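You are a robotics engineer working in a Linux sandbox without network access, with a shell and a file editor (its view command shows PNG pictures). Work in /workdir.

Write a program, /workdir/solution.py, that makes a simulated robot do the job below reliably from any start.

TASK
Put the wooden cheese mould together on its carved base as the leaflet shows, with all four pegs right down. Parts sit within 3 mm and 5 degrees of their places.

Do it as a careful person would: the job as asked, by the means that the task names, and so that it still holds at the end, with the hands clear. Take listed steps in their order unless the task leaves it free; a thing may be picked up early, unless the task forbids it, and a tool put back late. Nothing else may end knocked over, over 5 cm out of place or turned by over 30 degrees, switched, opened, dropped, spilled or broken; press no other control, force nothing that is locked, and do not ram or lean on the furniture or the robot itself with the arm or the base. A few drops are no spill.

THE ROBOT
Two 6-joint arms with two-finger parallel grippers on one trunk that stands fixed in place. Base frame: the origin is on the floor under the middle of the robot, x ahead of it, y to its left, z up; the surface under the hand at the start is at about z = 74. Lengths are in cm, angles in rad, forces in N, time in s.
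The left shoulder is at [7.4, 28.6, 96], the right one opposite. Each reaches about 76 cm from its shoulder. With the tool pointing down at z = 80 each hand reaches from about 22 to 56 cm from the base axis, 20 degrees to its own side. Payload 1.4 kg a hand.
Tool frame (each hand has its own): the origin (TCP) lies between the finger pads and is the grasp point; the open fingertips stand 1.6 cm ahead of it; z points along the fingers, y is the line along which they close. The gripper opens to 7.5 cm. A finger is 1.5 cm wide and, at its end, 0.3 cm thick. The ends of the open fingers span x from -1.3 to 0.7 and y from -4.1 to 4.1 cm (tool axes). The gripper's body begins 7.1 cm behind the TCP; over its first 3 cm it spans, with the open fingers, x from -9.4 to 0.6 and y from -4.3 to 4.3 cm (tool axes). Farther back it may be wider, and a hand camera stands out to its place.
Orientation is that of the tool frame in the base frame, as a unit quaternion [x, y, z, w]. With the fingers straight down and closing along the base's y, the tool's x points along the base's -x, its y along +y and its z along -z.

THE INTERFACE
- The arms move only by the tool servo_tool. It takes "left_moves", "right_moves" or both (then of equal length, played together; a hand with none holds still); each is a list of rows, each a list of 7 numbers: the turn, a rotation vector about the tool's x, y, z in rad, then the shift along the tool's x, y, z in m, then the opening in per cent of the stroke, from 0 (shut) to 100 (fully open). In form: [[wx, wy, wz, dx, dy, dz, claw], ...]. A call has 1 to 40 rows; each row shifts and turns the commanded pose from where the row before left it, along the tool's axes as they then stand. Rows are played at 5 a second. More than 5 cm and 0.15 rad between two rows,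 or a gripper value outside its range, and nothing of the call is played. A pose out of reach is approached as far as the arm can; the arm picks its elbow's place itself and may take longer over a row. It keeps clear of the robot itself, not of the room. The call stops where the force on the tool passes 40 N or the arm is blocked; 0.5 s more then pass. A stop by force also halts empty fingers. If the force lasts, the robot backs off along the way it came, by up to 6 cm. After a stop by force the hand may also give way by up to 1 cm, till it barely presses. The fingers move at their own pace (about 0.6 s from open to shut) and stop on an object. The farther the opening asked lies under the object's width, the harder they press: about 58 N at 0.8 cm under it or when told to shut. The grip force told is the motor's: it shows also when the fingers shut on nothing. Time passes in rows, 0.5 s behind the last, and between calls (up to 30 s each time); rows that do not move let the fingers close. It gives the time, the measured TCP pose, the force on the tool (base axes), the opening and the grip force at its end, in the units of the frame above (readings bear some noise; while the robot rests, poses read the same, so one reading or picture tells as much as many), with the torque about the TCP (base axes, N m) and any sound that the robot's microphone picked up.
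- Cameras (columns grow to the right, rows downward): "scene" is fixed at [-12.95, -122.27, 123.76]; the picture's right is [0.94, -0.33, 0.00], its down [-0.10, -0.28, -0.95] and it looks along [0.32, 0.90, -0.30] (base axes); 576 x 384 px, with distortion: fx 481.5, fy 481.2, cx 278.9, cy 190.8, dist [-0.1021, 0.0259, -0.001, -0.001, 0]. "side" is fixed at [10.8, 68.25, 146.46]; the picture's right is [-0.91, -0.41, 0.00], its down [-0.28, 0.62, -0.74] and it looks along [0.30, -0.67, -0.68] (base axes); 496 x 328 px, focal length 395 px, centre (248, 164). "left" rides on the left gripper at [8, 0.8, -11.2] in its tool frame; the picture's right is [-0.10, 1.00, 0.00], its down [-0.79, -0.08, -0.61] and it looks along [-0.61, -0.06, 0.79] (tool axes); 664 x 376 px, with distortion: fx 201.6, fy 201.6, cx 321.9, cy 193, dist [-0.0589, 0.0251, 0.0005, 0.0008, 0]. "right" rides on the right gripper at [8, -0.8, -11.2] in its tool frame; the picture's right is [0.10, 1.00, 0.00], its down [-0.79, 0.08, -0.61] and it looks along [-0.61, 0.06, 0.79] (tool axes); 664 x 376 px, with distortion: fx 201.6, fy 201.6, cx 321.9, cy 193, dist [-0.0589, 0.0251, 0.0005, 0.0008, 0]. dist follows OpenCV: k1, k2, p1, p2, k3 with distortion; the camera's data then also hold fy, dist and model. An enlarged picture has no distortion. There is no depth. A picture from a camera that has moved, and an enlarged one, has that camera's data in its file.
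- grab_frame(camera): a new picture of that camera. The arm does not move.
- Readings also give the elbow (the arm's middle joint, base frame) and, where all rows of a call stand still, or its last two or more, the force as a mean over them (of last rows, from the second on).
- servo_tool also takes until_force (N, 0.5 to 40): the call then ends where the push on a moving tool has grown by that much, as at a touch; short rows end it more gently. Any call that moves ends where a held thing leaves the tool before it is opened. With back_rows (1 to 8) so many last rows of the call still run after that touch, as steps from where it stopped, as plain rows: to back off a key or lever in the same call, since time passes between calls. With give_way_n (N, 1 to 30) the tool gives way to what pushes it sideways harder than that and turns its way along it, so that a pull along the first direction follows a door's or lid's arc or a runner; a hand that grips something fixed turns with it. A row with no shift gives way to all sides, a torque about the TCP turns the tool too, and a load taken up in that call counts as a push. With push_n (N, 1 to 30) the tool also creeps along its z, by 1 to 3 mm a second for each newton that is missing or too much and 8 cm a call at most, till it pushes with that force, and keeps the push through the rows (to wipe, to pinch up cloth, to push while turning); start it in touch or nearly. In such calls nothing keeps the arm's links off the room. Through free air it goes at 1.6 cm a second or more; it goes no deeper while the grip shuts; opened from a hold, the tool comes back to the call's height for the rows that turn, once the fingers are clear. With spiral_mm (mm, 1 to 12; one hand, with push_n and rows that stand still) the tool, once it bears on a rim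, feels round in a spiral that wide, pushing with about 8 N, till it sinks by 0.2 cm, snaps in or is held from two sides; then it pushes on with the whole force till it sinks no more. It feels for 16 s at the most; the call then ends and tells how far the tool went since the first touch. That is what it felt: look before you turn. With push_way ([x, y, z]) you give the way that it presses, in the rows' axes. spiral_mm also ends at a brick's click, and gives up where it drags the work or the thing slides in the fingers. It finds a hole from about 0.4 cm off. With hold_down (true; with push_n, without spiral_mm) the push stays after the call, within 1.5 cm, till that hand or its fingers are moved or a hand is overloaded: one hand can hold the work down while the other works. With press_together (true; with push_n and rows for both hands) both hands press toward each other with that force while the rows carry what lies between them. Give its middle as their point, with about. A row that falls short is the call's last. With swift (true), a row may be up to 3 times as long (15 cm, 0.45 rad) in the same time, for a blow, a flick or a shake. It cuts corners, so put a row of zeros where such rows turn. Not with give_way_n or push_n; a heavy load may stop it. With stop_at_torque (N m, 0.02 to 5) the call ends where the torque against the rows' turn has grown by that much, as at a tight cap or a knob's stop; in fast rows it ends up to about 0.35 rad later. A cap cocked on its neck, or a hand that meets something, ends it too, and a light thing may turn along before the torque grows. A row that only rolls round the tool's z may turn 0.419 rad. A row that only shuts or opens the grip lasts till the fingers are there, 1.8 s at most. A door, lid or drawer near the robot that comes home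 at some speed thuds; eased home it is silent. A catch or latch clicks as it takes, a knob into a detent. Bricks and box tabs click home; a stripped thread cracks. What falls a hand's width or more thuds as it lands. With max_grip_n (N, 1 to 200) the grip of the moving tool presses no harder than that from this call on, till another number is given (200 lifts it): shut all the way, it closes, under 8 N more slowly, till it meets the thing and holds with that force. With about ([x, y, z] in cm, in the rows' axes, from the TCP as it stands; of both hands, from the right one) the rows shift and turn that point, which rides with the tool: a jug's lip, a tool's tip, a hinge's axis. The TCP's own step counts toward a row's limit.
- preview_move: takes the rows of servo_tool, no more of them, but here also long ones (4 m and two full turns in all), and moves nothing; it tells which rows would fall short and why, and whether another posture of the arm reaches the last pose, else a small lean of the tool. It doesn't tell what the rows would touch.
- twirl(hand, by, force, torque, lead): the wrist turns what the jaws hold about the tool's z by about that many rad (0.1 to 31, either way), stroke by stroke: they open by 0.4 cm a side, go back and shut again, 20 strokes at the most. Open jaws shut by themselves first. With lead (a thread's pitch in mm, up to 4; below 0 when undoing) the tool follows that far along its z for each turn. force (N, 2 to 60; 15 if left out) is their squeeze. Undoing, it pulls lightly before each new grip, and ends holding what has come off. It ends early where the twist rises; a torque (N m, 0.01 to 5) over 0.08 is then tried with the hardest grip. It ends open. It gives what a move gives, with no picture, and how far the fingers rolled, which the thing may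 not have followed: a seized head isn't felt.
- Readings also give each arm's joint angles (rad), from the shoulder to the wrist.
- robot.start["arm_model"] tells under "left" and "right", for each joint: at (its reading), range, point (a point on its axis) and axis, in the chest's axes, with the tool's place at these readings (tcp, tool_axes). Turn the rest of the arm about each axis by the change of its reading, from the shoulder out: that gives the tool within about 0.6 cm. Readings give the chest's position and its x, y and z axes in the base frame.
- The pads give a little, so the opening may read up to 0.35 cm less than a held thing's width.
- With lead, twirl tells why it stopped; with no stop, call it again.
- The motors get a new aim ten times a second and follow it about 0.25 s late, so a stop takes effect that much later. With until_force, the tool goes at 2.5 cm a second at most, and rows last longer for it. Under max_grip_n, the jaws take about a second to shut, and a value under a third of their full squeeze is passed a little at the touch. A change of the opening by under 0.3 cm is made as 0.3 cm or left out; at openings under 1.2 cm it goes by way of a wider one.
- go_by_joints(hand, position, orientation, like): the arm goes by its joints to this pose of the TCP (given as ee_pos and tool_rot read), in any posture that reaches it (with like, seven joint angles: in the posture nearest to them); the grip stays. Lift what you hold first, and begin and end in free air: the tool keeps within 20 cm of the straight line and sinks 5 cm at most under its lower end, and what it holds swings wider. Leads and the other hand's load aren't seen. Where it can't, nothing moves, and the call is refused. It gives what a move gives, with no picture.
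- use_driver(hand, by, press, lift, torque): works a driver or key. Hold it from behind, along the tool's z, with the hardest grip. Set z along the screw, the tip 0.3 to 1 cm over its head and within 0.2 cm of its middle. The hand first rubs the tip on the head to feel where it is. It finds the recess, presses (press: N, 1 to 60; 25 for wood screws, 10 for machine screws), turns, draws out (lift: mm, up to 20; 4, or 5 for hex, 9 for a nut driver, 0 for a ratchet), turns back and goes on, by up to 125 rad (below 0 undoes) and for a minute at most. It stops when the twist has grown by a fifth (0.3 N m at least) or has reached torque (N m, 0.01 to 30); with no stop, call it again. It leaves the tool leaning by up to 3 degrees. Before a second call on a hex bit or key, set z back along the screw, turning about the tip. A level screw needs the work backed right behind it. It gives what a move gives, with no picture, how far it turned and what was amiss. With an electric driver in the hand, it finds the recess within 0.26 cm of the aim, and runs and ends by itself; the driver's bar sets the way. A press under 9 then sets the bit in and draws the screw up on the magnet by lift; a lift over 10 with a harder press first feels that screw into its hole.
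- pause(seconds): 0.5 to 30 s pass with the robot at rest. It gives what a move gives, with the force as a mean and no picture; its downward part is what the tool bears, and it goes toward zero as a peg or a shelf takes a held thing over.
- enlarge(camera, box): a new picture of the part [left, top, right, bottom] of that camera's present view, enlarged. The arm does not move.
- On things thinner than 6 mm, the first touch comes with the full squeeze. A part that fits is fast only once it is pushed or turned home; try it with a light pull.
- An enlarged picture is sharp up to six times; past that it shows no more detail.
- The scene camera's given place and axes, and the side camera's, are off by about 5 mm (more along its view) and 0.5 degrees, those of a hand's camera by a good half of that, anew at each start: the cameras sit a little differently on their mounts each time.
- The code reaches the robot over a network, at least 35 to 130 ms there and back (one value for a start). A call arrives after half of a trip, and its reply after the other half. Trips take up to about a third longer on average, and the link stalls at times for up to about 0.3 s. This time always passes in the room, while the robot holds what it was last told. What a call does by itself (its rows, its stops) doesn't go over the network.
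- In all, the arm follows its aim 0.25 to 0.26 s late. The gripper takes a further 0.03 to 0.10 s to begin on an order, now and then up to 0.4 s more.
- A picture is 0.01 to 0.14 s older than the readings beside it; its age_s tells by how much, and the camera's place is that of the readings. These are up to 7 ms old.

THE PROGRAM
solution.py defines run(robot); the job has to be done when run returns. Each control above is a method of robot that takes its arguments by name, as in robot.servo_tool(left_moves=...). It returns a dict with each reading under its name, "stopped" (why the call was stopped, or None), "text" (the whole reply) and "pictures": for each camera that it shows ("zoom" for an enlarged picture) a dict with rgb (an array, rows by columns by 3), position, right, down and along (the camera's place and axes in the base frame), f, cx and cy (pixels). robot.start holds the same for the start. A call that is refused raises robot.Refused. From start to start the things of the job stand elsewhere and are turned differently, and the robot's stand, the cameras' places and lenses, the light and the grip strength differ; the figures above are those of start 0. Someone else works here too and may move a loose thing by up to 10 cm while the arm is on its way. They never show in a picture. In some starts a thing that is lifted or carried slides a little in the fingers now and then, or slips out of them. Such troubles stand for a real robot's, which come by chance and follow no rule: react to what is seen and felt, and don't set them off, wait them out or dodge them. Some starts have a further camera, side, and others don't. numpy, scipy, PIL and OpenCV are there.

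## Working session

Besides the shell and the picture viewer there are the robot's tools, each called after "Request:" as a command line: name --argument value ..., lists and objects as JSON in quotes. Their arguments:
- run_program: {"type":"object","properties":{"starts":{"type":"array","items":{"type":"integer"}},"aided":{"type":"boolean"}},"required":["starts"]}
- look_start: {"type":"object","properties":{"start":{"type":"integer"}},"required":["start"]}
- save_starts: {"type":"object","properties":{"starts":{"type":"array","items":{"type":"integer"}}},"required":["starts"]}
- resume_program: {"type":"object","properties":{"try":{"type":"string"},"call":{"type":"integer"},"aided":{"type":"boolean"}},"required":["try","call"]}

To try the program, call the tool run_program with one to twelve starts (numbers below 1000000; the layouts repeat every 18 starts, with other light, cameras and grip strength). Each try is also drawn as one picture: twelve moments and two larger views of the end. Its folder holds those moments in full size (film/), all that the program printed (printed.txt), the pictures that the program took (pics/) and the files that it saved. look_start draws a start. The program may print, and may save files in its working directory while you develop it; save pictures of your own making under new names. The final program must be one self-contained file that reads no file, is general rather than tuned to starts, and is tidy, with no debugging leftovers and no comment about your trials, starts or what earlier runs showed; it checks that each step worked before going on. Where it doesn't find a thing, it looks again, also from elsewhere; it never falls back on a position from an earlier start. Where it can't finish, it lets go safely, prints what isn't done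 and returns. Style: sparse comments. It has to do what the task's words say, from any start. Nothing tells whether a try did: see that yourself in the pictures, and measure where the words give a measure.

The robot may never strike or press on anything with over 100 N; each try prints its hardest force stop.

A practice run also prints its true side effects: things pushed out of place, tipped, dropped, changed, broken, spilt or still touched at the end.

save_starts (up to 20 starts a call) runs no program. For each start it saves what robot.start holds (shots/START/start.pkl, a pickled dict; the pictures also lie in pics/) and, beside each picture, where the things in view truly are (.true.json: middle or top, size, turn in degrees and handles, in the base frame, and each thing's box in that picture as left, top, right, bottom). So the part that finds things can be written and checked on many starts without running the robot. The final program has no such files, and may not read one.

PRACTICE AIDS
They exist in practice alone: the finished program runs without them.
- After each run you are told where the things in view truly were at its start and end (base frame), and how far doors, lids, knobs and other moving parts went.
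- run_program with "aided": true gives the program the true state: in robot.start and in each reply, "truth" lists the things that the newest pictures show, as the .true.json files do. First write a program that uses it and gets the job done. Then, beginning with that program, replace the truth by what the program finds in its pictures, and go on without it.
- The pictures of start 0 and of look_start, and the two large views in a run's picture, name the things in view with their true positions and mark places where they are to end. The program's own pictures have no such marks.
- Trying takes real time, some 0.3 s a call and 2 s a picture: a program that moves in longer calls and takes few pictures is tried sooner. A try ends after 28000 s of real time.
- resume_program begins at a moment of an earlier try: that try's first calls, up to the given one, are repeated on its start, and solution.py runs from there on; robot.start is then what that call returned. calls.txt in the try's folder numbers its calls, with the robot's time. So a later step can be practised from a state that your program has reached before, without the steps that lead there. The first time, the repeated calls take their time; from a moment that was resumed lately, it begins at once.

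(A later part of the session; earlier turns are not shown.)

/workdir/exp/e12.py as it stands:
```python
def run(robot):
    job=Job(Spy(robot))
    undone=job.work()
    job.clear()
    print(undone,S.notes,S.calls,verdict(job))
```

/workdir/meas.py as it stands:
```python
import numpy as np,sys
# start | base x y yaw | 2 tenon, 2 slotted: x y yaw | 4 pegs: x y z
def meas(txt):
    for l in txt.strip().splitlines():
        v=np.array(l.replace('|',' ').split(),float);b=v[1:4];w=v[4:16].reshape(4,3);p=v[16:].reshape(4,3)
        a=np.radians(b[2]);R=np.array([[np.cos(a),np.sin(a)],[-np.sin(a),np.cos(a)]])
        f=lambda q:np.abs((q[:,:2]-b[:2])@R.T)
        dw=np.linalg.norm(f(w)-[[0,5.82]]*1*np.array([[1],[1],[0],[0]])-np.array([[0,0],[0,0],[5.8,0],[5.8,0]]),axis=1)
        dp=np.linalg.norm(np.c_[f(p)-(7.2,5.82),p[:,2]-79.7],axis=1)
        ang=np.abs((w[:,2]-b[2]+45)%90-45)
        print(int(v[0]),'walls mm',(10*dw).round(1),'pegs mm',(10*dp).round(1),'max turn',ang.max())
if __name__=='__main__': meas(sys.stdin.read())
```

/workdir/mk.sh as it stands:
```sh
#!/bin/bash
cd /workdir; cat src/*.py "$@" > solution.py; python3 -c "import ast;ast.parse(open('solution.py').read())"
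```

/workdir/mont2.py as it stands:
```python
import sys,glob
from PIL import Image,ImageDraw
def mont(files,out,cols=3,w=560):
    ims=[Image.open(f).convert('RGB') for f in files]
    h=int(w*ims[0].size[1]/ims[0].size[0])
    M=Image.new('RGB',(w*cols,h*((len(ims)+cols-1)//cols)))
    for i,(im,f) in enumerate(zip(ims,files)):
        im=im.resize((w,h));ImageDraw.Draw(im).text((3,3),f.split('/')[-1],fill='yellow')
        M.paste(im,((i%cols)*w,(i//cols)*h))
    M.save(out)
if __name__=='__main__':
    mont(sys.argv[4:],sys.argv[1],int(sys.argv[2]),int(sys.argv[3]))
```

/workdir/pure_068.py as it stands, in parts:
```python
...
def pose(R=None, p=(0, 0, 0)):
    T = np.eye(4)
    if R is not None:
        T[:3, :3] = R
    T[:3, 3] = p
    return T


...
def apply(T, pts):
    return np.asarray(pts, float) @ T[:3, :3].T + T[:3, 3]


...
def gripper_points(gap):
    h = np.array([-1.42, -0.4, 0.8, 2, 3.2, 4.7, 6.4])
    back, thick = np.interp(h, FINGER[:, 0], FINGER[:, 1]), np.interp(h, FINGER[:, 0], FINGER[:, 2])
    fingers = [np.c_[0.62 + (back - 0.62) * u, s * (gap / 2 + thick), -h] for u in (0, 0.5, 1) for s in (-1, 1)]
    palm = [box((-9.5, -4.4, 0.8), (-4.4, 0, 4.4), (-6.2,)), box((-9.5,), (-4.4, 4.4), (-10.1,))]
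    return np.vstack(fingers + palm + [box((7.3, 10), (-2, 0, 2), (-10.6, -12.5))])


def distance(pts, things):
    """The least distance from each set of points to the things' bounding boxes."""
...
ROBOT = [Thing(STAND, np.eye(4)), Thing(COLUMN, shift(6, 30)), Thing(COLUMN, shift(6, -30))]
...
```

Request:
run_program --starts '[88,89,90,91,92,93,94,95,96]'

```text
start 88: the program ran to its end; ended at 794 s after 468 calls; force stops 0; side effects: none; picture: runs/068_start88/film.png
truly, at the start (base frame, cm): carved mould base middle [42.4, 6.2, 75.0], turned -52.0 degrees; tenon wall middle [30.3, 30.5, 77.0], turned -167.0 degrees; slotted wall middle [49.8, 26.2, 77.0], turned 72.0 degrees; tenon wall middle [22.4, -9.4, 77.0], turned 82.0 degrees; slotted wall middle [37.4, -23.3, 77.0], turned 126.0 degrees; mould peg middle [22.4, 17.3, 78.0], turned -99.0 degrees; mould peg middle [21.8, 13.3, 78.0], turned -99.0 degrees; mould peg middle [21.2, 9.4, 78.0], turned -99.0 degrees; mould peg middle [20.6, 5.4, 78.0], turned -99.0 degrees; peg block middle [21.5, 11.4, 75.6], turned -99.0 degrees; leaflet middle [69.7, -2.5, 87.3], turned -90.0 degrees
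truly, at the end (base frame, cm): carved mould base middle [42.3, 6.1, 75.0], turned -51.0 degrees; tenon wall middle [46.8, 9.8, 78.4], turned 129.0 degrees; slotted wall middle [38.6, 10.7, 78.4], turned 129.0 degrees; tenon wall middle [37.8, 2.5, 78.4], turned -51.0 degrees; slotted wall middle [46.0, 1.5, 78.4], turned 129.0 degrees; mould peg middle [51.3, 4.2, 79.8], turned -156.0 degrees; mould peg middle [42.3, 15.4, 79.8], turned -142.0 degrees; mould peg middle [42.3, -3.1, 79.8], turned 24.0 degrees; mould peg middle [33.3, 8.0, 79.8], turned -141.0 degrees; peg block middle [21.7, 11.7, 75.6], turned -99.0 degrees
The mould is put together.

start 89: the program ran to its end; ended at 664 s after 415 calls; force stops 0; side effects: none; picture: runs/068_start89/film.png
truly, at the start (base frame, cm): carved mould base middle [48.4, -5.3, 75.0], turned -79.0 degrees; tenon wall middle [33.5, 13.5, 77.0], turned -16.0 degrees; slotted wall middle [43.6, 21.0, 77.0], turned -90.0 degrees; tenon wall middle [27.5, -36.2, 77.0], turned 96.0 degrees; slotted wall middle [53.4, -32.5, 77.0], turned -168.0 degrees; mould peg middle [28.3, -5.8, 78.0], turned -74.0 degrees; mould peg middle [29.4, -9.6, 78.0], turned -74.0 degrees; mould peg middle [30.5, -13.5, 78.0], turned -74.0 degrees; mould peg middle [31.5, -17.3, 78.0], turned -74.0 degrees; peg block middle [29.9, -11.6, 75.6], turned -74.0 degrees; leaflet middle [75.2, 3.6, 87.3], turned -84.0 degrees
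truly, at the end (base frame, cm): carved mould base middle [47.9, -5.4, 75.0], turned -80.0 degrees; tenon wall middle [42.2, -6.4, 78.4], turned 100.0 degrees; slotted wall middle [46.8, 0.4, 78.4], turned -80.0 degrees; tenon wall middle [53.6, -4.4, 78.4], turned 100.0 degrees; slotted wall middle [48.9, -11.2, 78.4], turned -80.0 degrees; mould peg middle [43.4, -13.5, 79.7], turned 85.0 degrees; mould peg middle [54.8, -11.5, 79.8], turned 11.0 degrees; mould peg middle [52.4, 2.7, 79.8], turned -35.0 degrees; mould peg middle [40.9, 0.6, 79.8], turned -65.0 degrees; peg block middle [29.8, -11.3, 75.6], turned -74.0 degrees
The mould is put together.

start 90: the program ran to its end; ended at 774 s after 463 calls; force stops 0; side effects: none; picture: runs/068_start90/film.png
truly, at the start (base frame, cm): carved mould base middle [41.7, -7.4, 75.0], turned 173.0 degrees; tenon wall middle [23.1, 23.0, 77.0], turned -56.0 degrees; slotted wall middle [44.5, 29.7, 77.0], turned 178.0 degrees; tenon wall middle [30.8, -44.8, 77.0], turned -21.0 degrees; slotted wall middle [33.1, -26.1, 77.0], turned -121.0 degrees; mould peg middle [21.9, -0.7, 78.0], turned -89.0 degrees; mould peg middle [22.0, -4.7, 78.0], turned -89.0 degrees; mould peg middle [22.1, -8.7, 78.0], turned -89.0 degrees; mould peg middle [22.1, -12.7, 78.0], turned -89.0 degrees; peg block middle [22.0, -6.7, 75.6], turned -89.0 degrees; leaflet middle [67.3, -5.7, 87.3], turned -92.0 degrees
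truly, at the end (base frame, cm): carved mould base middle [41.6, -7.6, 75.0], turned 173.0 degrees; tenon wall middle [42.3, -1.8, 78.4], turned 173.0 degrees; slotted wall middle [35.8, -6.9, 78.4], turned 173.0 degrees; tenon wall middle [40.9, -13.3, 78.4], turned -7.0 degrees; slotted wall middle [47.4, -8.3, 78.4], turned -7.0 degrees; mould peg middle [48.0, -14.2, 79.7], turned 23.0 degrees; mould peg middle [35.2, -0.9, 79.7], turned -82.0 degrees; mould peg middle [33.8, -12.5, 79.8], turned -82.0 degrees; mould peg middle [49.4, -2.7, 79.9], turned -113.0 degrees; peg block middle [22.2, -6.6, 75.6], turned -88.0 degrees
The mould is put together.

start 91: the program ran to its end; ended at 724 s after 443 calls; force stops 0; side effects: none; picture: runs/068_start91/film.png
truly, at the start (base frame, cm): carved mould base middle [55.3, 11.1, 75.0], turned -59.0 degrees; tenon wall middle [35.4, 30.2, 77.0], turned -74.0 degrees; slotted wall middle [54.9, 43.2, 77.0], turned -102.0 degrees; tenon wall middle [37.2, -33.4, 77.0], turned 85.0 degrees; slotted wall middle [42.6, -11.5, 77.0], turned 75.0 degrees; mould peg middle [33.3, 11.3, 78.0], turned -69.0 degrees; mould peg middle [34.7, 7.6, 78.0], turned -69.0 degrees; mould peg middle [36.2, 3.9, 78.0], turned -69.0 degrees; mould peg middle [37.6, 0.2, 78.0], turned -69.0 degrees; peg block middle [35.5, 5.8, 75.6], turned -69.0 degrees
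truly, at the end (base frame, cm): carved mould base middle [46.2, 10.8, 75.0], turned -72.0 degrees; tenon wall middle [51.6, 12.7, 78.4], turned -71.0 degrees; slotted wall middle [44.2, 16.4, 78.4], turned -71.0 degrees; tenon wall middle [40.6, 9.0, 78.4], turned -71.0 degrees; slotted wall middle [48.0, 5.2, 78.4], turned 108.0 degrees; mould peg middle [42.9, 2.3, 79.8], turned 48.0 degrees; mould peg middle [53.9, 5.9, 79.8], turned 19.0 degrees; mould peg middle [49.3, 19.5, 79.8], turned -117.0 degrees; mould peg middle [38.4, 15.8, 79.8], turned -147.0 degrees
The mould is put together.

start 92: the program ran to its end; ended at 690 s after 441 calls; force stops 0; side effects: none; picture: runs/068_start92/film.png
truly, at the start (base frame, cm): carved mould base middle [57.3, 6.7, 75.0], turned 6.0 degrees; tenon wall middle [47.2, 29.8, 77.0], turned 80.0 degrees; slotted wall middle [61.6, 24.1, 77.0], turned 67.0 degrees; tenon wall middle [37.6, -24.1, 77.0], turned 103.0 degrees; slotted wall middle [51.0, -22.3, 77.0], turned 100.0 degrees; mould peg middle [36.5, 19.1, 78.0], turned -88.0 degrees; mould peg middle [36.7, 15.1, 78.0], turned -88.0 degrees; mould peg middle [36.8, 11.1, 78.0], turned -88.0 degrees; mould peg middle [36.9, 7.1, 78.0], turned -88.0 degrees; peg block middle [36.7, 13.1, 75.6], turned -88.0 degrees
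truly, at the end (base frame, cm): carved mould base middle [50.4, 3.5, 75.0], turned 55.0 degrees; tenon wall middle [45.6, 6.8, 78.4], turned -125.0 degrees; slotted wall middle [53.8, 8.3, 78.4], turned 55.0 degrees; tenon wall middle [55.2, 0.2, 78.4], turned -125.0 degrees; slotted wall middle [47.0, -1.3, 78.4], turned -125.0 degrees; mould peg middle [59.3, 6.1, 79.8], turned -35.0 degrees; mould peg middle [49.7, 12.7, 79.8], turned -126.0 degrees; mould peg middle [41.5, 0.9, 79.8], turned 55.0 degrees; mould peg middle [51.0, -5.7, 79.7], turned -35.0 degrees; peg block middle [36.7, 13.1, 75.6], turned -88.0 degrees
The mould is put together.

start 93: the program ran to its end; ended at 1321 s after 796 calls; force stops 0; side effects: none; picture: runs/068_start93/film.png
truly, at the start (base frame, cm): carved mould base middle [44.2, -3.0, 75.0], turned 127.0 degrees; tenon wall middle [19.0, 22.0, 77.0], turned -92.0 degrees; slotted wall middle [26.9, 25.9, 77.0], turned 29.0 degrees; tenon wall middle [24.4, -29.3, 77.0], turned -89.0 degrees; slotted wall middle [42.1, -29.3, 77.0], turned 70.0 degrees; mould peg middle [22.8, -3.6, 78.0], turned -92.0 degrees; mould peg middle [22.7, -7.6, 78.0], turned -92.0 degrees; mould peg middle [22.6, -11.6, 78.0], turned -92.0 degrees; mould peg middle [22.5, -15.6, 78.0], turned -92.0 degrees; peg block middle [22.6, -9.6, 75.6], turned -92.0 degrees; leaflet middle [72.4, -15.8, 87.3], turned -93.0 degrees
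truly, at the end (base frame, cm): carved mould base middle [44.0, -3.1, 75.0], turned 127.0 degrees; tenon wall middle [48.6, 0.5, 78.4], turned -53.0 degrees; slotted wall middle [40.4, 1.6, 78.4], turned 128.0 degrees; tenon wall middle [39.4, -6.6, 78.4], turned -53.0 degrees; slotted wall middle [47.5, -7.7, 78.4], turned 127.0 degrees; mould peg middle [43.7, -12.3, 79.8], turned -7.0 degrees; mould peg middle [44.3, 6.2, 79.8], turned -143.0 degrees; mould peg middle [35.0, -0.9, 79.7], turned 173.0 degrees; mould peg middle [52.9, -5.3, 79.8], turned -157.0 degrees; peg block middle [22.7, -9.9, 75.6], turned -91.0 degrees
Starting over from what is there: a tenon wall slipped out of the right hand
Starting over from what is there: the right arm fell short
Starting over from what is there: the right arm fell short
Starting over from what is there: the right arm fell short
Starting over from what is there: the right arm fell short
Starting over from what is there: the right arm fell short
The mould is put together.

start 94: the program ran to its end; ended at 829 s after 515 calls; force stops 0; side effects: none; picture: runs/068_start94/film.png
truly, at the start (base frame, cm): carved mould base middle [58.2, 0.9, 75.0], turned -105.0 degrees; tenon wall middle [43.9, 23.8, 77.0], turned 172.0 degrees; slotted wall middle [61.8, 24.4, 77.0], turned 132.0 degrees; tenon wall middle [44.6, -36.7, 77.0], turned 102.0 degrees; slotted wall middle [51.7, -27.2, 77.0], turned -167.0 degrees; mould peg middle [41.4, 0.4, 78.0], turned -110.0 degrees; mould peg middle [40.0, -3.4, 78.0], turned -110.0 degrees; mould peg middle [38.7, -7.2, 78.0], turned -110.0 degrees; mould peg middle [37.4, -10.9, 78.0], turned -110.0 degrees; peg block middle [39.4, -5.3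, 75.6], turned -110.0 degrees
truly, at the end (base frame, cm): carved mould base middle [52.0, -4.7, 75.0], turned -104.0 degrees; tenon wall middle [46.3, -3.3, 78.4], turned 76.0 degrees; slotted wall middle [53.4, 1.0, 78.4], turned 75.0 degrees; tenon wall middle [57.6, -6.2, 78.4], turned -104.0 degrees; slotted wall middle [50.5, -10.5, 78.4], turned -104.0 degrees; mould peg middle [55.8, -13.1, 79.8], turned -164.0 degrees; mould peg middle [44.6, -10.2, 79.8], turned -104.0 degrees; mould peg middle [48.1, 3.7, 79.8], turned -29.0 degrees; mould peg middle [59.3, 0.8, 79.8], turned -148.0 degrees
The mould is put together.

start 95: the program ran to its end; ended at 686 s after 460 calls; force stops 0; side effects: none; picture: runs/068_start95/film.png
truly, at the start (base frame, cm): carved mould base middle [51.1, -12.7, 75.0], turned 90.0 degrees; tenon wall middle [30.9, 13.5, 77.0], turned 45.0 degrees; slotted wall middle [45.2, 16.9, 77.0], turned -149.0 degrees; tenon wall middle [50.0, -28.6, 77.0], turned 1.0 degrees; slotted wall middle [49.0, -36.4, 77.0], turned 64.0 degrees; mould peg middle [26.2, -10.3, 78.0], turned -74.0 degrees; mould peg middle [27.2, -14.1, 78.0], turned -74.0 degrees; mould peg middle [28.3, -18.0, 78.0], turned -74.0 degrees; mould peg middle [29.4, -21.8, 78.0], turned -74.0 degrees; peg block middle [27.8, -16.0, 75.6], turned -74.0 degrees
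truly, at the end (base frame, cm): carved mould base middle [50.8, -12.8, 75.0], turned 91.0 degrees; tenon wall middle [44.9, -12.8, 78.4], turned 90.0 degrees; slotted wall middle [50.7, -6.9, 78.4], turned -90.0 degrees; tenon wall middle [56.6, -12.8, 78.4], turned 91.0 degrees; slotted wall middle [50.8, -18.6, 78.4], turned 90.0 degrees; mould peg middle [45.0, -20.0, 79.8], turned 76.0 degrees; mould peg middle [56.7, -20.0, 79.8], turned -119.0 degrees; mould peg middle [56.4, -5.6, 79.7], turned -149.0 degrees; mould peg middle [44.9, -5.7, 79.8], turned -73.0 degrees; peg block middle [28.2, -16.0, 75.6], turned -72.0 degrees
The mould is put together.

start 96: the program ran to its end; ended at 683 s after 436 calls; force stops 0; side effects: none; picture: runs/068_start96/film.png
truly, at the start (base frame, cm): carved mould base middle [51.8, 0.1, 75.0], turned 165.0 degrees; tenon wall middle [47.5, 23.2, 77.0], turned -1.0 degrees; slotted wall middle [46.0, 33.8, 77.0], turned 90.0 degrees; tenon wall middle [43.9, -25.5, 77.0], turned -145.0 degrees; slotted wall middle [52.4, -41.0, 77.0], turned -135.0 degrees; mould peg middle [30.0, -5.7, 78.0], turned -84.0 degrees; mould peg middle [30.5, -9.7, 78.0], turned -84.0 degrees; mould peg middle [30.9, -13.7, 78.0], turned -84.0 degrees; mould peg middle [31.3, -17.6, 78.0], turned -84.0 degrees; peg block middle [30.7, -11.7, 75.6], turned -84.0 degrees
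truly, at the end (base frame, cm): carved mould base middle [47.7, -2.1, 75.0], turned 143.0 degrees; tenon wall middle [51.2, 2.6, 78.4], turned -37.0 degrees; slotted wall middle [43.0, 1.5, 78.4], turned 144.0 degrees; tenon wall middle [44.3, -6.8, 78.4], turned 143.0 degrees; slotted wall middle [52.5, -5.6, 78.4], turned -36.0 degrees; mould peg middle [50.0, -11.1, 79.8], turned 98.0 degrees; mould peg middle [56.9, -1.7, 79.8], turned -112.0 degrees; mould peg middle [45.5, 6.9, 79.8], turned -37.0 degrees; mould peg middle [38.5, -2.4, 79.7], turned -52.0 degrees; peg block middle [30.6, -11.4, 75.6], turned -84.0 degrees
The mould is put together.
```

```bash
cd /workdir && python3 meas.py <<'EOF'
88|42.3 6.1 -51|46.8 9.8 129 37.8 2.5 -51 38.6 10.7 129 46.0 1.5 129|51.3 4.2 79.8 42.3 15.4 79.8 42.3 -3.1 79.8 33.3 8.0 79.8
89|47.9 -5.4 -80|42.2 -6.4 100 53.6 -4.4 100 46.8 0.4 -80 48.9 -11.2 -80|43.4 -13.5 79.7 54.8 -11.5 79.8 52.4 2.7 79.8 40.9 0.6 79.8
90|41.6 -7.6 173|42.3 -1.8 173 40.9 -13.3 -7 35.8 -6.9 173 47.4 -8.3 -7|48.0 -14.2 79.7 35.2 -0.9 79.7 33.8 -12.5 79.8 49.4 -2.7 79.9
91|46.2 10.8 -72|51.6 12.7 -71 40.6 9.0 -71 44.2 16.4 -71 48.0 5.2 108|42.9 2.3 79.8 53.9 5.9 79.8 49.3 19.5 79.8 38.4 15.8 79.8
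92|50.4 3.5 55|45.6 6.8 -125 55.2 0.2 -125 53.8 8.3 55 47.0 -1.3 -125|59.3 6.1 79.8 49.7 12.7 79.8 41.5 0.9 79.8 51.0 -5.7 79.7
93|44.0 -3.1 127|48.6 0.5 -53 39.4 -6.6 -53 40.4 1.6 128 47.5 -7.7 127|43.7 -12.3 79.8 44.3 6.2 79.8 35.0 -0.9 79.7 52.9 -5.3 79.8
94|52.0 -4.7 -104|46.3 -3.3 76 57.6 -6.2 -104 53.4 1.0 75 50.5 -10.5 -104|55.8 -13.1 79.8 44.6 -10.2 79.8 48.1 3.7 79.8 59.3 0.8 79.8
95|50.8 -12.8 91|44.9 -12.8 90 56.6 -12.8 91 50.7 -6.9 -90 50.8 -18.6 90|45.0 -20.0 79.8 56.7 -20.0 79.8 56.4 -5.6 79.7 44.9 -5.7 79.8
96|47.7 -2.1 143|51.2 2.6 -37 44.3 -6.8 143 43.0 1.5 144 52.5 -5.6 -36|50.0 -11.1 79.8 56.9 -1.7 79.8 45.5 6.9 79.8 38.5 -2.4 79.7
EOF
./mk.sh exp/devlog.py exp/e12.py
```

```text
88 walls mm [0.4 0.7 1.1 1.1] pegs mm [1.2 1.1 1.2 1.2] max turn 0.0
89 walls mm [0.3 0.3 1.3 0.9] pegs mm [0.2 1.3 1.  1.3] max turn 0.0
90 walls mm [0.3 0.8 0.4 0.4] pegs mm [0.7 0.6 1.1 2.1] max turn 0.0
91 walls mm [1.7 0.6 2.2 0.8] pegs mm [1.8 1.9 2.4 1.2] max turn 1.0
92 walls mm [0.5 0.5 0.9 0.9] pegs mm [1.1 1.2 1.1 0.5] max turn 0.0
93 walls mm [1.1 0.5 1.3 0.3] pegs mm [1.1 1.1 0.5 1.4] max turn 1.0
94 walls mm [0.5 1.  0.7 2. ] pegs mm [1.5 1.3 1.  1.5] max turn 1.0
95 walls mm [1.3 1.  1.  1. ] pegs mm [1.8 1.5 1.4 1.1] max turn 1.0
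96 walls mm [0.5 1.1 1.3 1.7] pegs mm [1.1 1.4 1.1 0.5] max turn 1.0
```

Request:
run_program --starts '[93]' --aided true

```text
start 93: the program ran to its end; ended at 680 s after 442 calls; force stops 0; side effects: none; picture: runs/069_start93/film.png
truly, at the start (base frame, cm): carved mould base middle [44.2, -3.0, 75.0], turned 127.0 degrees; tenon wall middle [19.0, 22.0, 77.0], turned -92.0 degrees; slotted wall middle [26.9, 25.9, 77.0], turned 29.0 degrees; tenon wall middle [24.4, -29.3, 77.0], turned -89.0 degrees; slotted wall middle [42.1, -29.3, 77.0], turned 70.0 degrees; mould peg middle [22.8, -3.6, 78.0], turned -92.0 degrees; mould peg middle [22.7, -7.6, 78.0], turned -92.0 degrees; mould peg middle [22.6, -11.6, 78.0], turned -92.0 degrees; mould peg middle [22.5, -15.6, 78.0], turned -92.0 degrees; peg block middle [22.6, -9.6, 75.6], turned -92.0 degrees; leaflet middle [72.4, -15.8, 87.3], turned -93.0 degrees
truly, at the end (base frame, cm): carved mould base middle [44.1, -3.0, 75.0], turned 127.0 degrees; tenon wall middle [48.8, 0.4, 78.4], turned -53.0 degrees; slotted wall middle [40.6, 1.6, 78.4], turned 127.0 degrees; tenon wall middle [39.5, -6.6, 78.4], turned 127.0 degrees; slotted wall middle [47.7, -7.8, 78.4], turned 127.0 degrees; mould peg middle [43.8, -12.3, 79.8], turned 82.0 degrees; mould peg middle [44.5, 6.1, 79.8], turned -143.0 degrees; mould peg middle [35.2, -0.9, 79.7], turned -97.0 degrees; mould peg middle [53.1, -5.3, 79.9], turned -158.0 degrees; peg block middle [22.8, -9.6, 75.6], turned -91.0 degrees
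[] [] 439 p0.11 p0.17 p0.20 p0.21 s0.03 s0.20 t0.11 t0.11
```

```bash
cd /workdir && ls runs/068_start93 runs/068_start93/film | tr '\n' ' '; echo; awk '{printf "%s:%d%s ", $1,$2,substr($4,1,1)}' runs/068_start93/calls.txt | tr ' ' '\n' | awk -F: 'NR>=40 && NR<=470' | tr '\n' ' ' | cut -c1-4200; cat mkres.py
```

```text
runs/068_start93: calls.txt film film.png pics printed.txt solution.py  runs/068_start93/film: 00_0s.png 01_49s.png 02_90s.png 03_147s.png 04_206s.png 05_320s.png 06_447s.png 07_650s.png 08_771s.png 09_951s.png 10_1114s.png 11_1321s.png 
40:64e 41:67s 42:68s 43:69s 44:70s 45:72s 46:73s 47:74s 48:77s 49:83s 50:84g 51:84e 52:87s 53:87e 54:88s 55:90s 56:91s 57:93s 58:94s 59:96s 60:97s 61:98s 62:100s 63:100e 64:102s 65:104s 66:104e 67:105s 68:107s 69:109s 70:111s 71:114s 72:116s 73:118s 74:118e 75:119s 76:121s 77:122s 78:122e 79:124s 80:126s 81:131s 82:132g 83:137s 84:137g 85:137e 86:139s 87:146s 88:147g 89:147e 90:149s 91:149e 92:151s 93:153s 94:155s 95:156s 96:157s 97:160s 98:163s 99:164s 100:165s 101:167s 102:171s 103:172g 104:175s 105:176g 106:176g 107:176e 108:181s 109:182g 110:186s 111:186g 112:186g 113:186e 114:187e 115:192s 116:193g 117:197s 118:198g 119:198g 120:198e 121:198e 122:200e 123:206s 124:206g 125:210s 126:211g 127:211g 128:211e 129:212e 130:213e 131:217s 132:218g 133:218e 134:220s 135:227s 136:227g 137:228e 138:229s 139:229g 140:231s 141:232s 142:235s 143:238s 144:239g 145:243s 146:243g 147:243g 148:244e 149:248s 150:249g 151:253s 152:253g 153:254g 154:254e 155:254e 156:256e 157:264s 158:265g 159:269s 160:269g 161:269g 162:269e 163:270e 164:272e 165:277s 166:278g 167:282s 168:283g 169:283g 170:283e 171:283e 172:284e 173:289s 174:289g 175:289e 176:297s 177:297g 178:297e 179:299s 180:299g 181:301s 182:302s 183:305s 184:309s 185:309g 186:313s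 187:314g 188:314g 189:314e 190:319s 191:320g 192:323s 193:324g 194:324g 195:324e 196:325e 197:326e 198:334s 199:335g 200:339s 201:340g 202:340g 203:340e 204:340e 205:342e 206:351s 207:351g 208:355s 209:356g 210:356g 211:356e 212:357e 213:358e 214:362s 215:363g 216:363e 217:370s 218:371g 219:371e 220:372s 221:373g 222:374s 223:375s 224:378s 225:382s 226:383g 227:386s 228:387g 229:387g 230:387e 231:392s 232:393g 233:396s 234:397g 235:397g 236:397e 237:398e 238:399e 239:407s 240:408g 241:412s 242:412g 243:413g 244:413e 245:413e 246:415e 247:424s 248:425g 249:429s 250:430g 251:430g 252:430e 253:430e 254:431e 255:435s 256:436g 257:436e 258:444s 259:444g 260:444e 261:446s 262:447g 263:448s 264:449s 265:452s 266:456s 267:457g 268:460s 269:461g 270:461g 271:461e 272:466s 273:467g 274:470s 275:471g 276:471g 277:471e 278:472e 279:473e 280:481s 281:482g 282:486s 283:486g 284:486g 285:486e 286:487e 287:489e 288:497s 289:498g 290:502s 291:503g 292:503g 293:503e 294:503e 295:504e 296:509s 297:509g 298:509e 299:517s 300:518g 301:518e 302:520s 303:520e 304:521s 305:523s 306:524s 307:525s 308:527s 309:528s 310:529g 311:530s 312:531s 313:534s 314:538s 315:539g 316:542s 317:543g 318:543g 319:543e 320:548s 321:549g 322:553s 323:553g 324:553g 325:553e 326:554e 327:555e 328:563s 329:563g 330:567s 331:568g 332:568g 333:568e 334:569e 335:570e 336:580s 337:580g 338:584s 339:585g 340:585g 341:585e 342:586e 343:586e 344:591s 345:592g 346:592e 347:595s 348:602s 349:603g 350:603e 351:605s 352:606e 353:607s 354:610s 355:611s 356:612s 357:614s 358:615s 359:616s 360:620s 361:623s 362:624g 363:629s 364:630g 365:633s 366:634g 367:634g 368:634e 369:639s 370:640g 371:643s 372:644g 373:644g 374:644e 375:645e 376:650s 377:650g 378:654s 379:655g 380:655g 381:655e 382:656e 383:659e 384:664s 385:665g 386:669s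 387:669g 388:669g 389:669e 390:670e 391:671e 392:681s 393:682g 394:682e 395:684s 396:690s 397:691g 398:691e 399:693s 400:694e 401:696s 402:697s 403:698s 404:701s 405:706s 406:707g 407:709s 408:713s 409:714g 410:714e 411:716s 412:716e 413:720s 414:721s 415:722s 416:726s 417:731s 418:732g 419:738s 420:739g 421:741s 422:742s 423:743s 424:745s 425:747s 426:752s 427:753g 428:758s 429:758g 430:759e 431:761s 432:765s 433:766g 434:770s 435:771g 436:771e 437:774s 438:774e 439:775s 440:777s 441:779s 442:780s 443:781s 444:784s 445:791s 446:792g 447:792e 448:794s 449:794e 450:795s 451:797s 452:799s 453:800s 454:801s 455:803s 456:803e 457:805s 458:807s 459:807e 460:809s 461:810s 462:811s 463:812s 464:813s 465:815s 466:817s 467:820s 468:821s 469:821e 470:823s 
# mkres.py run call tag 'code'
import pickle,sys,base64,os
f=open(f'runs/{sys.argv[1]}/states.pkl','rb')
while True:
    tag,st=pickle.load(f)
    if st['calls']==int(sys.argv[2]) and tag[0]==sys.argv[3]: break
open('exp/res.py','w').write('BLOB=%r\ndef run(robot):\n    job=resumed(robot,BLOB)\n'%base64.b64encode(pickle.dumps(st)).decode()+''.join('    '+l+'\n' for l in sys.argv[4].split('\n')))
os.system('./mk.sh exp/devlog.py exp/res.py')
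```

View /workdir/runs/068_start93/film.png

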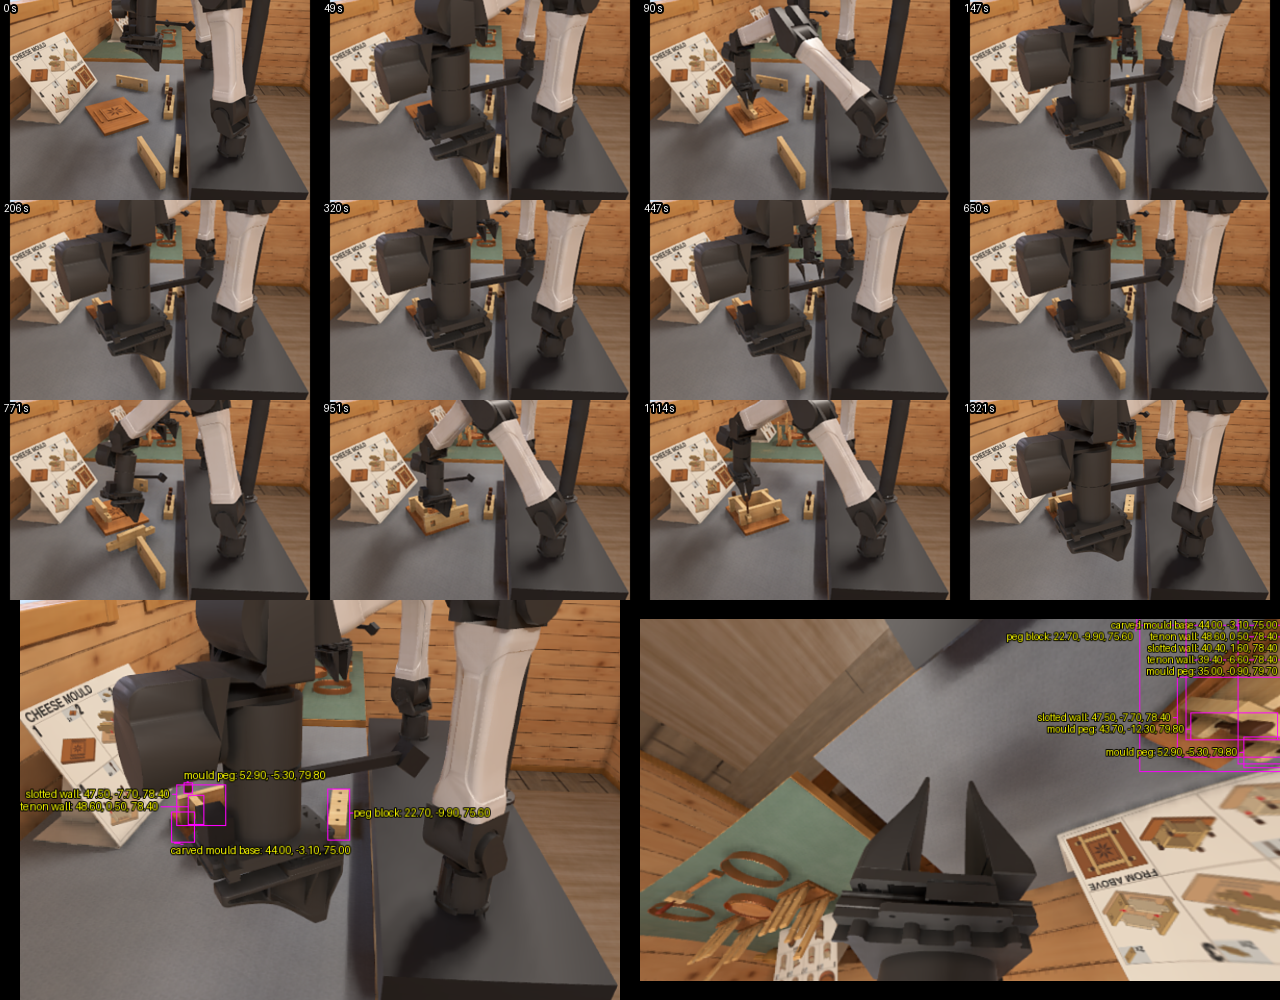

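```bash
cd /workdir && cat > solution.py <<'EOF'
def run(robot):
    s=robot.start
    print(s['text'][:900]);print(s['right_joint angles'],s['right_ee_pos'],s['right_tool_rot'])
    robot.grab_frame(camera='right');robot.grab_frame(camera='scene')
EOF
grep -n "def pick_ways" -B32 -A48 src/g_plan.py
```

```text
70-
71-
72-def tilt_of(grip):
73-    """The tool's tilt when a thing held so is upright."""
74-    return np.arctan2(-grip[..., 0, 2], -grip[..., 2, 2])
75-
76-
77-@functools.lru_cache(None)
78-def seat_ways(shape, k):
79-    """Tool poses (step, spin, hold) in the base's frame for filling a seat, and their risk amid the other parts."""
80-    seat = SEATS[shape][k]
81-    tools = (seat @ np.array(APPROACH[shape]))[:, None, None] @ SPINS[shape][:, None] @ HOLDS[shape][0]
82-    stages = list(SEATS)[:list(SEATS).index(shape) + 1]
83-    others = [Thing(kind, T) for kind in stages for T in SEATS[kind] if T is not seat]
84-    risk = crowd_risk(tools, OPENING[shape], others) + HOLDS[shape][1]
85-    if shape is PEG:
86-        outward = np.sign(seat[0, 3]) * ((tools[1] @ shift(8, 0, -11.2))[..., 0, 3] - seat[0, 3])
87-        risk = risk + np.interp(outward, (-3, 0), (2.5, 0)) + (np.minimum(TILTS, 0) / 8) ** 2
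88-    return tools, risk
89-
90-
91-def put_risk(arm, base, shape, k, things=()):
92-    tools, risk = seat_ways(shape, k)
93-    return risk + tool_risk(arm, base @ tools, OPENING[shape], things)
94-
95-
96-def obstacles(things):
97-    """What a hand has to mind when it goes right down: it may brush the base, and a row of pegs is like a wall."""
98-    rows = [Thing(BLOCK, shift(z=4.3) @ block.T) for block in {t.on for t in things} if block and block.shape is BLOCK]
99-    return rows + [Thing(BASE, shift(z=-1.3) @ t.T) if t.shape is BASE else t for t in things]
100-
101-
102:def pick_ways(arm, part, things):
103-    """Poses, in the part's frame, in which the fingers may meet it; the holds; and the risk (way, hold) in each."""
104-    if part.lying:
105-        ways, (grips, risk) = LEVELS[part.shape], FLAT_HOLDS[part.shape]
106-        if part.shape is PEG:
107-            risk = np.abs(tilt_of(np.linalg.inv(ways[:, None] @ grips))) * 3 - 2.5
108-    else:
109-        skews = SKEWS[:1] if part.shape in (PEG, BASE) else SKEWS
110-        ways = np.array([shift(z=5) @ turn(x=a) @ shift(z=-5) @ S for a in skews for S in SPINS[part.shape]])
111-        grips, risk = HOLDS[part.shape][0], np.repeat(6 * np.abs(skews), len(SPINS[part.shape]))[:, None]
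112-    tools = (part.T @ np.array([ways, ways @ shift(z=3)]))[:, :, None] @ grips
113-    others = [t for t in things if t is not part]
114-    if part.propped or part.lying:
115-        lowest = (tools[0, ..., 2, :3] @ gripper_points(opening(part)).T).min(-1) + tools[0, ..., 2, 3]
116-        risk = risk + shortfall(lowest - part.pts[:, 2].min(), 0.25, -0.4)
117-        others = obstacles(others) if part.lying or part.wall else others
118-    return ways, grips, risk + tool_risk(arm, tools, opening(part), others)
119-
120-
121-def way_out(arms, part, things, area):
122-    """How to draw a lying part to where it can be taken: arm, way, hold and shifts; None if there is no need or no way."""
123-    def pick_risk(d):
124-        there = copy.copy(part)
125-        there.T = shift(*d) @ part.T
126-        return min(pick_ways(arm, there, others)[2].min() for arm in arms)
127-
128-    others, pts = [t for t in things if t is not part], apply(part.T, probes(part.shape))
129-    if (best := pick_risk((0, 0, 0)) - 15) < HOPELESS - 15:
130-        return None
131-    ways, choice = (LEVELS[part.shape][:, None] @ TOUCH_SKEWS).reshape(-1, 4, 4), None
132-    awkward = TOUCHES[1] + np.tile(6 * np.abs(SKEWS), 2)[:, None]
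133-    axes, near = turn(z=yaw_of(part.T @ ways[0])), np.minimum(distance(pts, others) - 0.3, 0.5)
134-    room = np.vstack([*area, *(area[0] * (1, 0, 1) + (0, y, 0) for y in (-42, 42)), pts])
135-    moves = sorted(box(range(-16, 17, 2), range(-10, 11, 2), (0,)), key=np.linalg.norm)
136-    for move, first in itertools.product(moves, np.eye(3)[:2]):
137-        path = apply(axes, np.vstack([np.linspace(0, move * first, 5), np.linspace(move * first, move, 5)]))
138-        track, effort = pts + path[:, None], 0.5 * np.abs(move).sum()
139-        if effort > best or distance(track, others).min() < near or (track < room.min(0)).any() or (track > room.max(0)).any():
140-            continue
141-        later = effort + max(pick_risk(path[-1]), pick_risk(0.75 * path[-1]) / 4)
142-        tools = (np.array([shift(*d) for d in path[::3]]) @ part.T)[:, None, None] @ ways[:, None] @ TOUCHES[0]
143-        for arm in arms if later < best else ():
144-            risk = later + 0.5 * (tool_risk(arm, tools, TOUCH_GAP, obstacles(others)) + awkward)
145-            if risk.min() < best:
146-                w, h = np.unravel_index(risk.argmin(), risk.shape)
147-                best, choice = risk.min(), (arm, ways[w], TOUCHES[0][h], (path[4], path[-1] - path[4]))
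148-    return choice
149-
150-
```

Request:
resume_program --try "068_start93" --call 138

```text
start 93: the program ran to its end; ended at 229 s after 2 calls; force stops 0; side effects: none; picture: runs/070_start93/film.png
truly, at the start (base frame, cm): carved mould base middle [44.2, -3.0, 75.0], turned 127.0 degrees; tenon wall middle [19.0, 22.0, 77.0], turned -92.0 degrees; slotted wall middle [26.9, 25.9, 77.0], turned 29.0 degrees; tenon wall middle [24.4, -29.3, 77.0], turned -89.0 degrees; slotted wall middle [42.1, -29.3, 77.0], turned 70.0 degrees; mould peg middle [22.8, -3.6, 78.0], turned -92.0 degrees; mould peg middle [22.7, -7.6, 78.0], turned -92.0 degrees; mould peg middle [22.6, -11.6, 78.0], turned -92.0 degrees; mould peg middle [22.5, -15.6, 78.0], turned -92.0 degrees; peg block middle [22.6, -9.6, 75.6], turned -92.0 degrees; leaflet middle [72.4, -15.8, 87.3], turned -93.0 degrees
truly, at the end (base frame, cm): carved mould base middle [44.0, -3.1, 75.0], turned 127.0 degrees; tenon wall middle [48.7, 0.3, 78.4], turned -53.0 degrees; slotted wall middle [26.9, 25.9, 77.0], turned 29.0 degrees; tenon wall middle [20.4, -29.6, 74.8], turned -74.0 degrees; slotted wall middle [42.1, -29.3, 77.0], turned 70.0 degrees; mould peg middle [22.8, -3.6, 78.0], turned -92.0 degrees; mould peg middle [22.7, -7.6, 78.0], turned -92.0 degrees; mould peg middle [22.6, -11.6, 78.0], turned -92.0 degrees; mould peg middle [22.5, -15.6, 78.0], turned -92.0 degrees; peg block middle [22.6, -9.6, 75.6], turned -92.0 degrees
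t: 229.1
left_ee_pos: [23.9, 43.92, 96.97]
left_tool_rot: [-0.298, 0.954, -0.021, -0.031]
left_force: [0.3, 0.4, 0.4]
left_ft_torque: [0.02, 0.02, 0.03]
left_finger_gap: 3.23
left_gripper_force: 0.0
left_joint angles: [-0.661, 0.061, 0.0, 1.819, 1.333, 1.553, -0.059]
left_elbow: [8.91, 32.2, 122.4]
right_ee_pos: [21.56, -32.89, 81.17]
right_tool_rot: [0.574, 0.807, 0.057, -0.129]
right_force: [-0.4, -0.6, 0.6]
right_ft_torque: [-0.02, 0.05, 0.01]
right_finger_gap: 7.49
right_gripper_force: 0.1
right_joint angles: [-0.515, 0.197, 0.0, 2.456, 0.738, 1.431, 0.705]
right_elbow: [12.2, -33.5, 121.92]
right hand out of reach, approached as far as the arm can: row 2 (row 2: the arm would meet the robot's body; short by 0.7 cm and 0.017 rad)
right joints allow a turn about the tool's z of: [0.0, -2.618]
chest position: [0.02, 0.01, 96.01]
chest axes: [[1.0, 0.0, 0.0], [0.0, 1.0, 0.0], [0.0, 0.0,
[-0.515, 0.197, 0.0, 2.456, 0.738, 1.431, 0.705] [21.56, -32.89, 81.17] [0.574, 0.807, 0.057, -0.129]
```

```bash
cd /workdir && sed -n 1,70p src/g_plan.py; grep -n "def gripper_points" -A14 src/*.py; grep -n "def clearance" -A12 src/*.py | head -30; grep -n "^ROBOT" src/*.py
```

```text
# ---------------------------------------------------------------- planning

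def holds(places, tilts):
    """Tool poses in a part's frame, and the risk in each."""
    ways = [(p, tilt) for p in places for tilt in tilts]
    return (np.array([shift(*p) @ DOWN @ turn(y=-tilt * DEG) @ shift(z=-0.7) for p, tilt in ways]),
            np.array([0.05 * p[0] ** 2 + 2 * (p[2] - places[0][2]) + ((tilt - 5) / 25) ** 2 for p, tilt in ways]))


TILTS = range(-20, 36, 5)
WALL_HOLDS = holds([(x, 0, z) for x in (-3, -1.5, 0, 1.5, 3) for z in (4.3, 5.1)], TILTS)
HOLDS = {TENON: WALL_HOLDS, SLOTTED: WALL_HOLDS, PEG: holds([(0, 0, 6.35)], TILTS),
         BASE: holds([(x, s * 7.07, DECK + 0.75) for x in (-3.6, 0, 3.6) for s in (-1, 1)], range(-5, 36, 5))}
SPINS = {TENON: spins(2), SLOTTED: spins(2), PEG: spins(24), BASE: spins(2)}
OPENING = {TENON: 3.2, SLOTTED: 3.2, PEG: 2.9, BASE: 2.0}
GRIPPED = {TENON: 1.55, SLOTTED: 1.55, PEG: 1.58, BASE: 0.68}
# A standing wall may be taken askew: it rights itself between the closing fingers.
SKEWS = np.array([0, -12, 12, -24, 24]) * DEG
# A lying wall is taken by its edges, a lying peg by its head; these holds are in level frames under the part.
EDGE_HOLDS = holds([(x, 0, z) for z in (1, 1.3, 1.6, 1.9) for x in (3, 1.5)], range(-15, 26, 5))
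FLAT_HOLDS = {TENON: EDGE_HOLDS, SLOTTED: EDGE_HOLDS, PEG: holds([(0, 0, 1.1)], range(-25, 36, 5))}
LEVELS = {shape: inv(RESTS[shape][-1]) @ shift(2.75 * (shape is PEG)) @ spins(2) for shape in FLAT_HOLDS}
# Where there is no room for that, fingertips that are a little apart draw it clear.
TOUCH_GAP, TOUCH_SKEWS = 1.0, np.array([shift(z=0.8) @ turn(x=a) @ shift(z=-0.8) for a in SKEWS])
TOUCHES = holds([(0, 0, 2.7)], range(-30, 31, 10))
TAKING_OVER = holds([(-3.5, 0, 4.5)], [20])[0][0]

# A wall's seat has its y pointing outward, a peg's its x.
SEATS = {TENON: [S @ shift(0, SEAT, DECK) for S in spins(2)],
         SLOTTED: [S @ flat(5.8, 0, DECK, -np.pi / 2) for S in spins(2)],
         PEG: [S @ shift(HOLE_X, u * SEAT, DECK + WALL_H - PEG_SHAFT) for S in spins(2) for u in (-1, 1)]}
APPROACH = {TENON: [shift(), shift(z=2.5), shift(0, -2.8, 2.5)], SLOTTED: [shift(), shift(0, 4.8, 1), shift(0, 5.3, 3)],
            PEG: [shift(z=0.5), shift(z=4.5), shift(GAUGE_X - HOLE_X, 0, 7)]}
HOPELESS = 40.0


def shortfall(room, enough, least):
    return 5 * (np.maximum(enough - room, 0) / (enough - least)) ** 2 + HOPELESS * (room < least)


def reach_risk(side, tools):
    return shortfall(leeway(side, tools).min(0), 4.0, 0.8)


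def crowd_risk(tools, gap, things):
    near = [t for t in things if np.linalg.norm(tools[..., :2, 3] - t.T[:2, 3], axis=-1).min() < 28]
    return shortfall(clearance(tools, np.vstack([gripper_points(gap), WRIST]), near).min(0), 1.0, 0.2) if near else 0.0


def stand_risk(tools, gap):
    return shortfall(clearance(tools, gripper_points(gap), ROBOT).min(0), 3.2, 0.0) if tools[..., 0, 3].min() < 35 else 0.0


def tool_risk(arm, tools, gap, things=()):
    """The risk in leading a tool through poses (step, ...); those near a grasp that has failed are shunned."""
    risk = reach_risk(arm.side, tools) + stand_risk(tools, gap) + crowd_risk(tools, gap, things)
    for T in arm.failures:
        D = inv(T) @ tools[0]
        risk = risk + 8 * np.exp(-(D[..., :3, 3] ** 2).sum(-1) / 16 - (4 - np.trace(D, axis1=-2, axis2=-1)) / 0.07)
    return risk


def opening(part):
    """How wide the fingers come at a part."""
    if part.on or part.shape in (PEG, BASE):
        return OPENING[part.shape]
    return 7.5 if part.lying else 4.6

src/b_shapes.py:148:def gripper_points(gap):
src/b_shapes.py-149-    h = np.array([-1.42, -0.4, 0.8, 2, 3.2, 4.7, 6.4])
src/b_shapes.py-150-    back, thick = np.interp(h, FINGER[:, 0], FINGER[:, 1]), np.interp(h, FINGER[:, 0], FINGER[:, 2])
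src/b_shapes.py-151-    fingers = [np.c_[0.62 + (back - 0.62) * u, s * (gap / 2 + thick), -h] for u in (0, 0.5, 1) for s in (-1, 1)]
src/b_shapes.py-152-    palm = [box((-9.5, -4.4, 0.8), (-4.4, 0, 4.4), (-6.2,)), box((-9.5,), (-4.4, 4.4), (-10.1,))]
src/b_shapes.py-153-    return np.vstack(fingers + palm + [box((7.3, 10), (-2, 0, 2), (-10.6, -12.5))])
src/b_shapes.py-154-
src/b_shapes.py-155-
src/b_shapes.py-156-def distance(pts, things):
src/b_shapes.py-157-    """The least distance from each set of points to the things' bounding boxes."""
src/b_shapes.py-158-    least = np.full(pts.shape[:-2], 99.0)
src/b_shapes.py-159-    for t in things:
src/b_shapes.py-160-        local = apply(inv(t.T), pts)
src/b_shapes.py-161-        d = np.maximum(t.shape.pts.min(0) - local, local - t.shape.pts.max(0))
src/b_shapes.py-162-        least = np.minimum(least, (np.linalg.norm(np.maximum(d, 0), axis=-1) + np.minimum(d.max(-1), 0)).min(-1))
src/b_shapes.py:166:def clearance(tools, pts, things):
src/b_shapes.py-167-    return distance(pts @ tools[..., :3, :3].swapaxes(-1, -2) + tools[..., None, :3, 3], things)
src/b_shapes.py-168-
src/b_shapes.py-169-
src/b_shapes.py-170-ROBOT = [Thing(STAND, np.eye(4)), Thing(COLUMN, shift(6, 30)), Thing(COLUMN, shift(6, -30))]
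src/b_shapes.py:170:ROBOT = [Thing(STAND, np.eye(4)), Thing(COLUMN, shift(6, 30)), Thing(COLUMN, shift(6, -30))]
```

```bash
cd /workdir && ls runs/068_start93/pics | awk -F_ '{print $1}' | sort -un | tr '\n' ' ' | cut -c1-600; ls runs/070_start93/pics; python3 mont2.py /tmp/m.png 2 600 runs/070_start93/pics/*right.png runs/070_start93/pics/*scene.png
```

```text
000 006 007 008 015 016 017 018 025 026 027 028 029 036 037 038 039 047 049 064 066 078 082 092 097 105 110 113 131 132 138 139 140 146 147 148 149 155 156 157 158 162 166 178 179 184 185 186 187 194 195 196 197 202 203 204 205 209 212 223 224 230 231 232 233 239 240 241 242 247 248 249 251 254 257 268 269 274 275 276 278 283 284 285 286 292 293 294 295 298 301 312 313 319 320 321 322 327 328 329 330 336 337 338 339 342 345 347 363 364 370 371 372 373 378 379 380 381 387 388 389 390 393 397 399 415 416 421 422 423 429 430 431 432 437 438 439 440 443 448 450 460 462 481 488 490 499 501 508 511 
170_right.json
170_right.png
171_scene.json
171_scene.png
```

View /tmp/m.png

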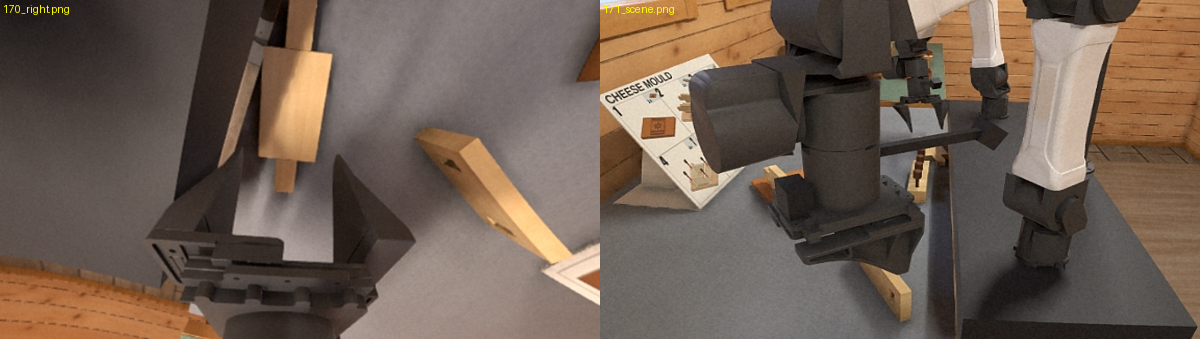

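```bash
cd /workdir && cp pure_068.py /tmp/sol.py && cd /tmp && python3 - <<'EOF'
from sol import *
T=pose(Rot.from_quat([0.574,0.807,0.057,-0.129]).as_matrix(),[21.56,-32.89,81.17])
P=apply(T,gripper_points(7.5))
d=np.array([distance(p[None],ROBOT) for p in P]);k=d.argsort()[:4]
print(T.round(2));print(d[k].round(2),gripper_points(7.5)[k].round(1),P[k].round(1))
EOF
```

```text
[[-3.100e-01  9.400e-01 -1.400e-01  2.156e+01]
 [ 9.100e-01  3.300e-01  2.400e-01 -3.289e+01]
 [ 2.700e-01 -6.000e-02 -9.600e-01  8.117e+01]
 [ 0.000e+00  0.000e+00  0.000e+00  1.000e+00]]
[0.33 0.53 0.81 0.98] [[ 0.6 -5.7 -4.7]
 [ 0.6 -5.2 -3.2]
 [ 0.6 -4.7 -2. ]
 [ 0.6 -4.4 -0.8]] [[ 16.7 -35.4  86.2]
 [ 16.9 -34.8  84.7]
 [ 17.2 -34.4  83.5]
 [ 17.4 -34.   82.4]]
```

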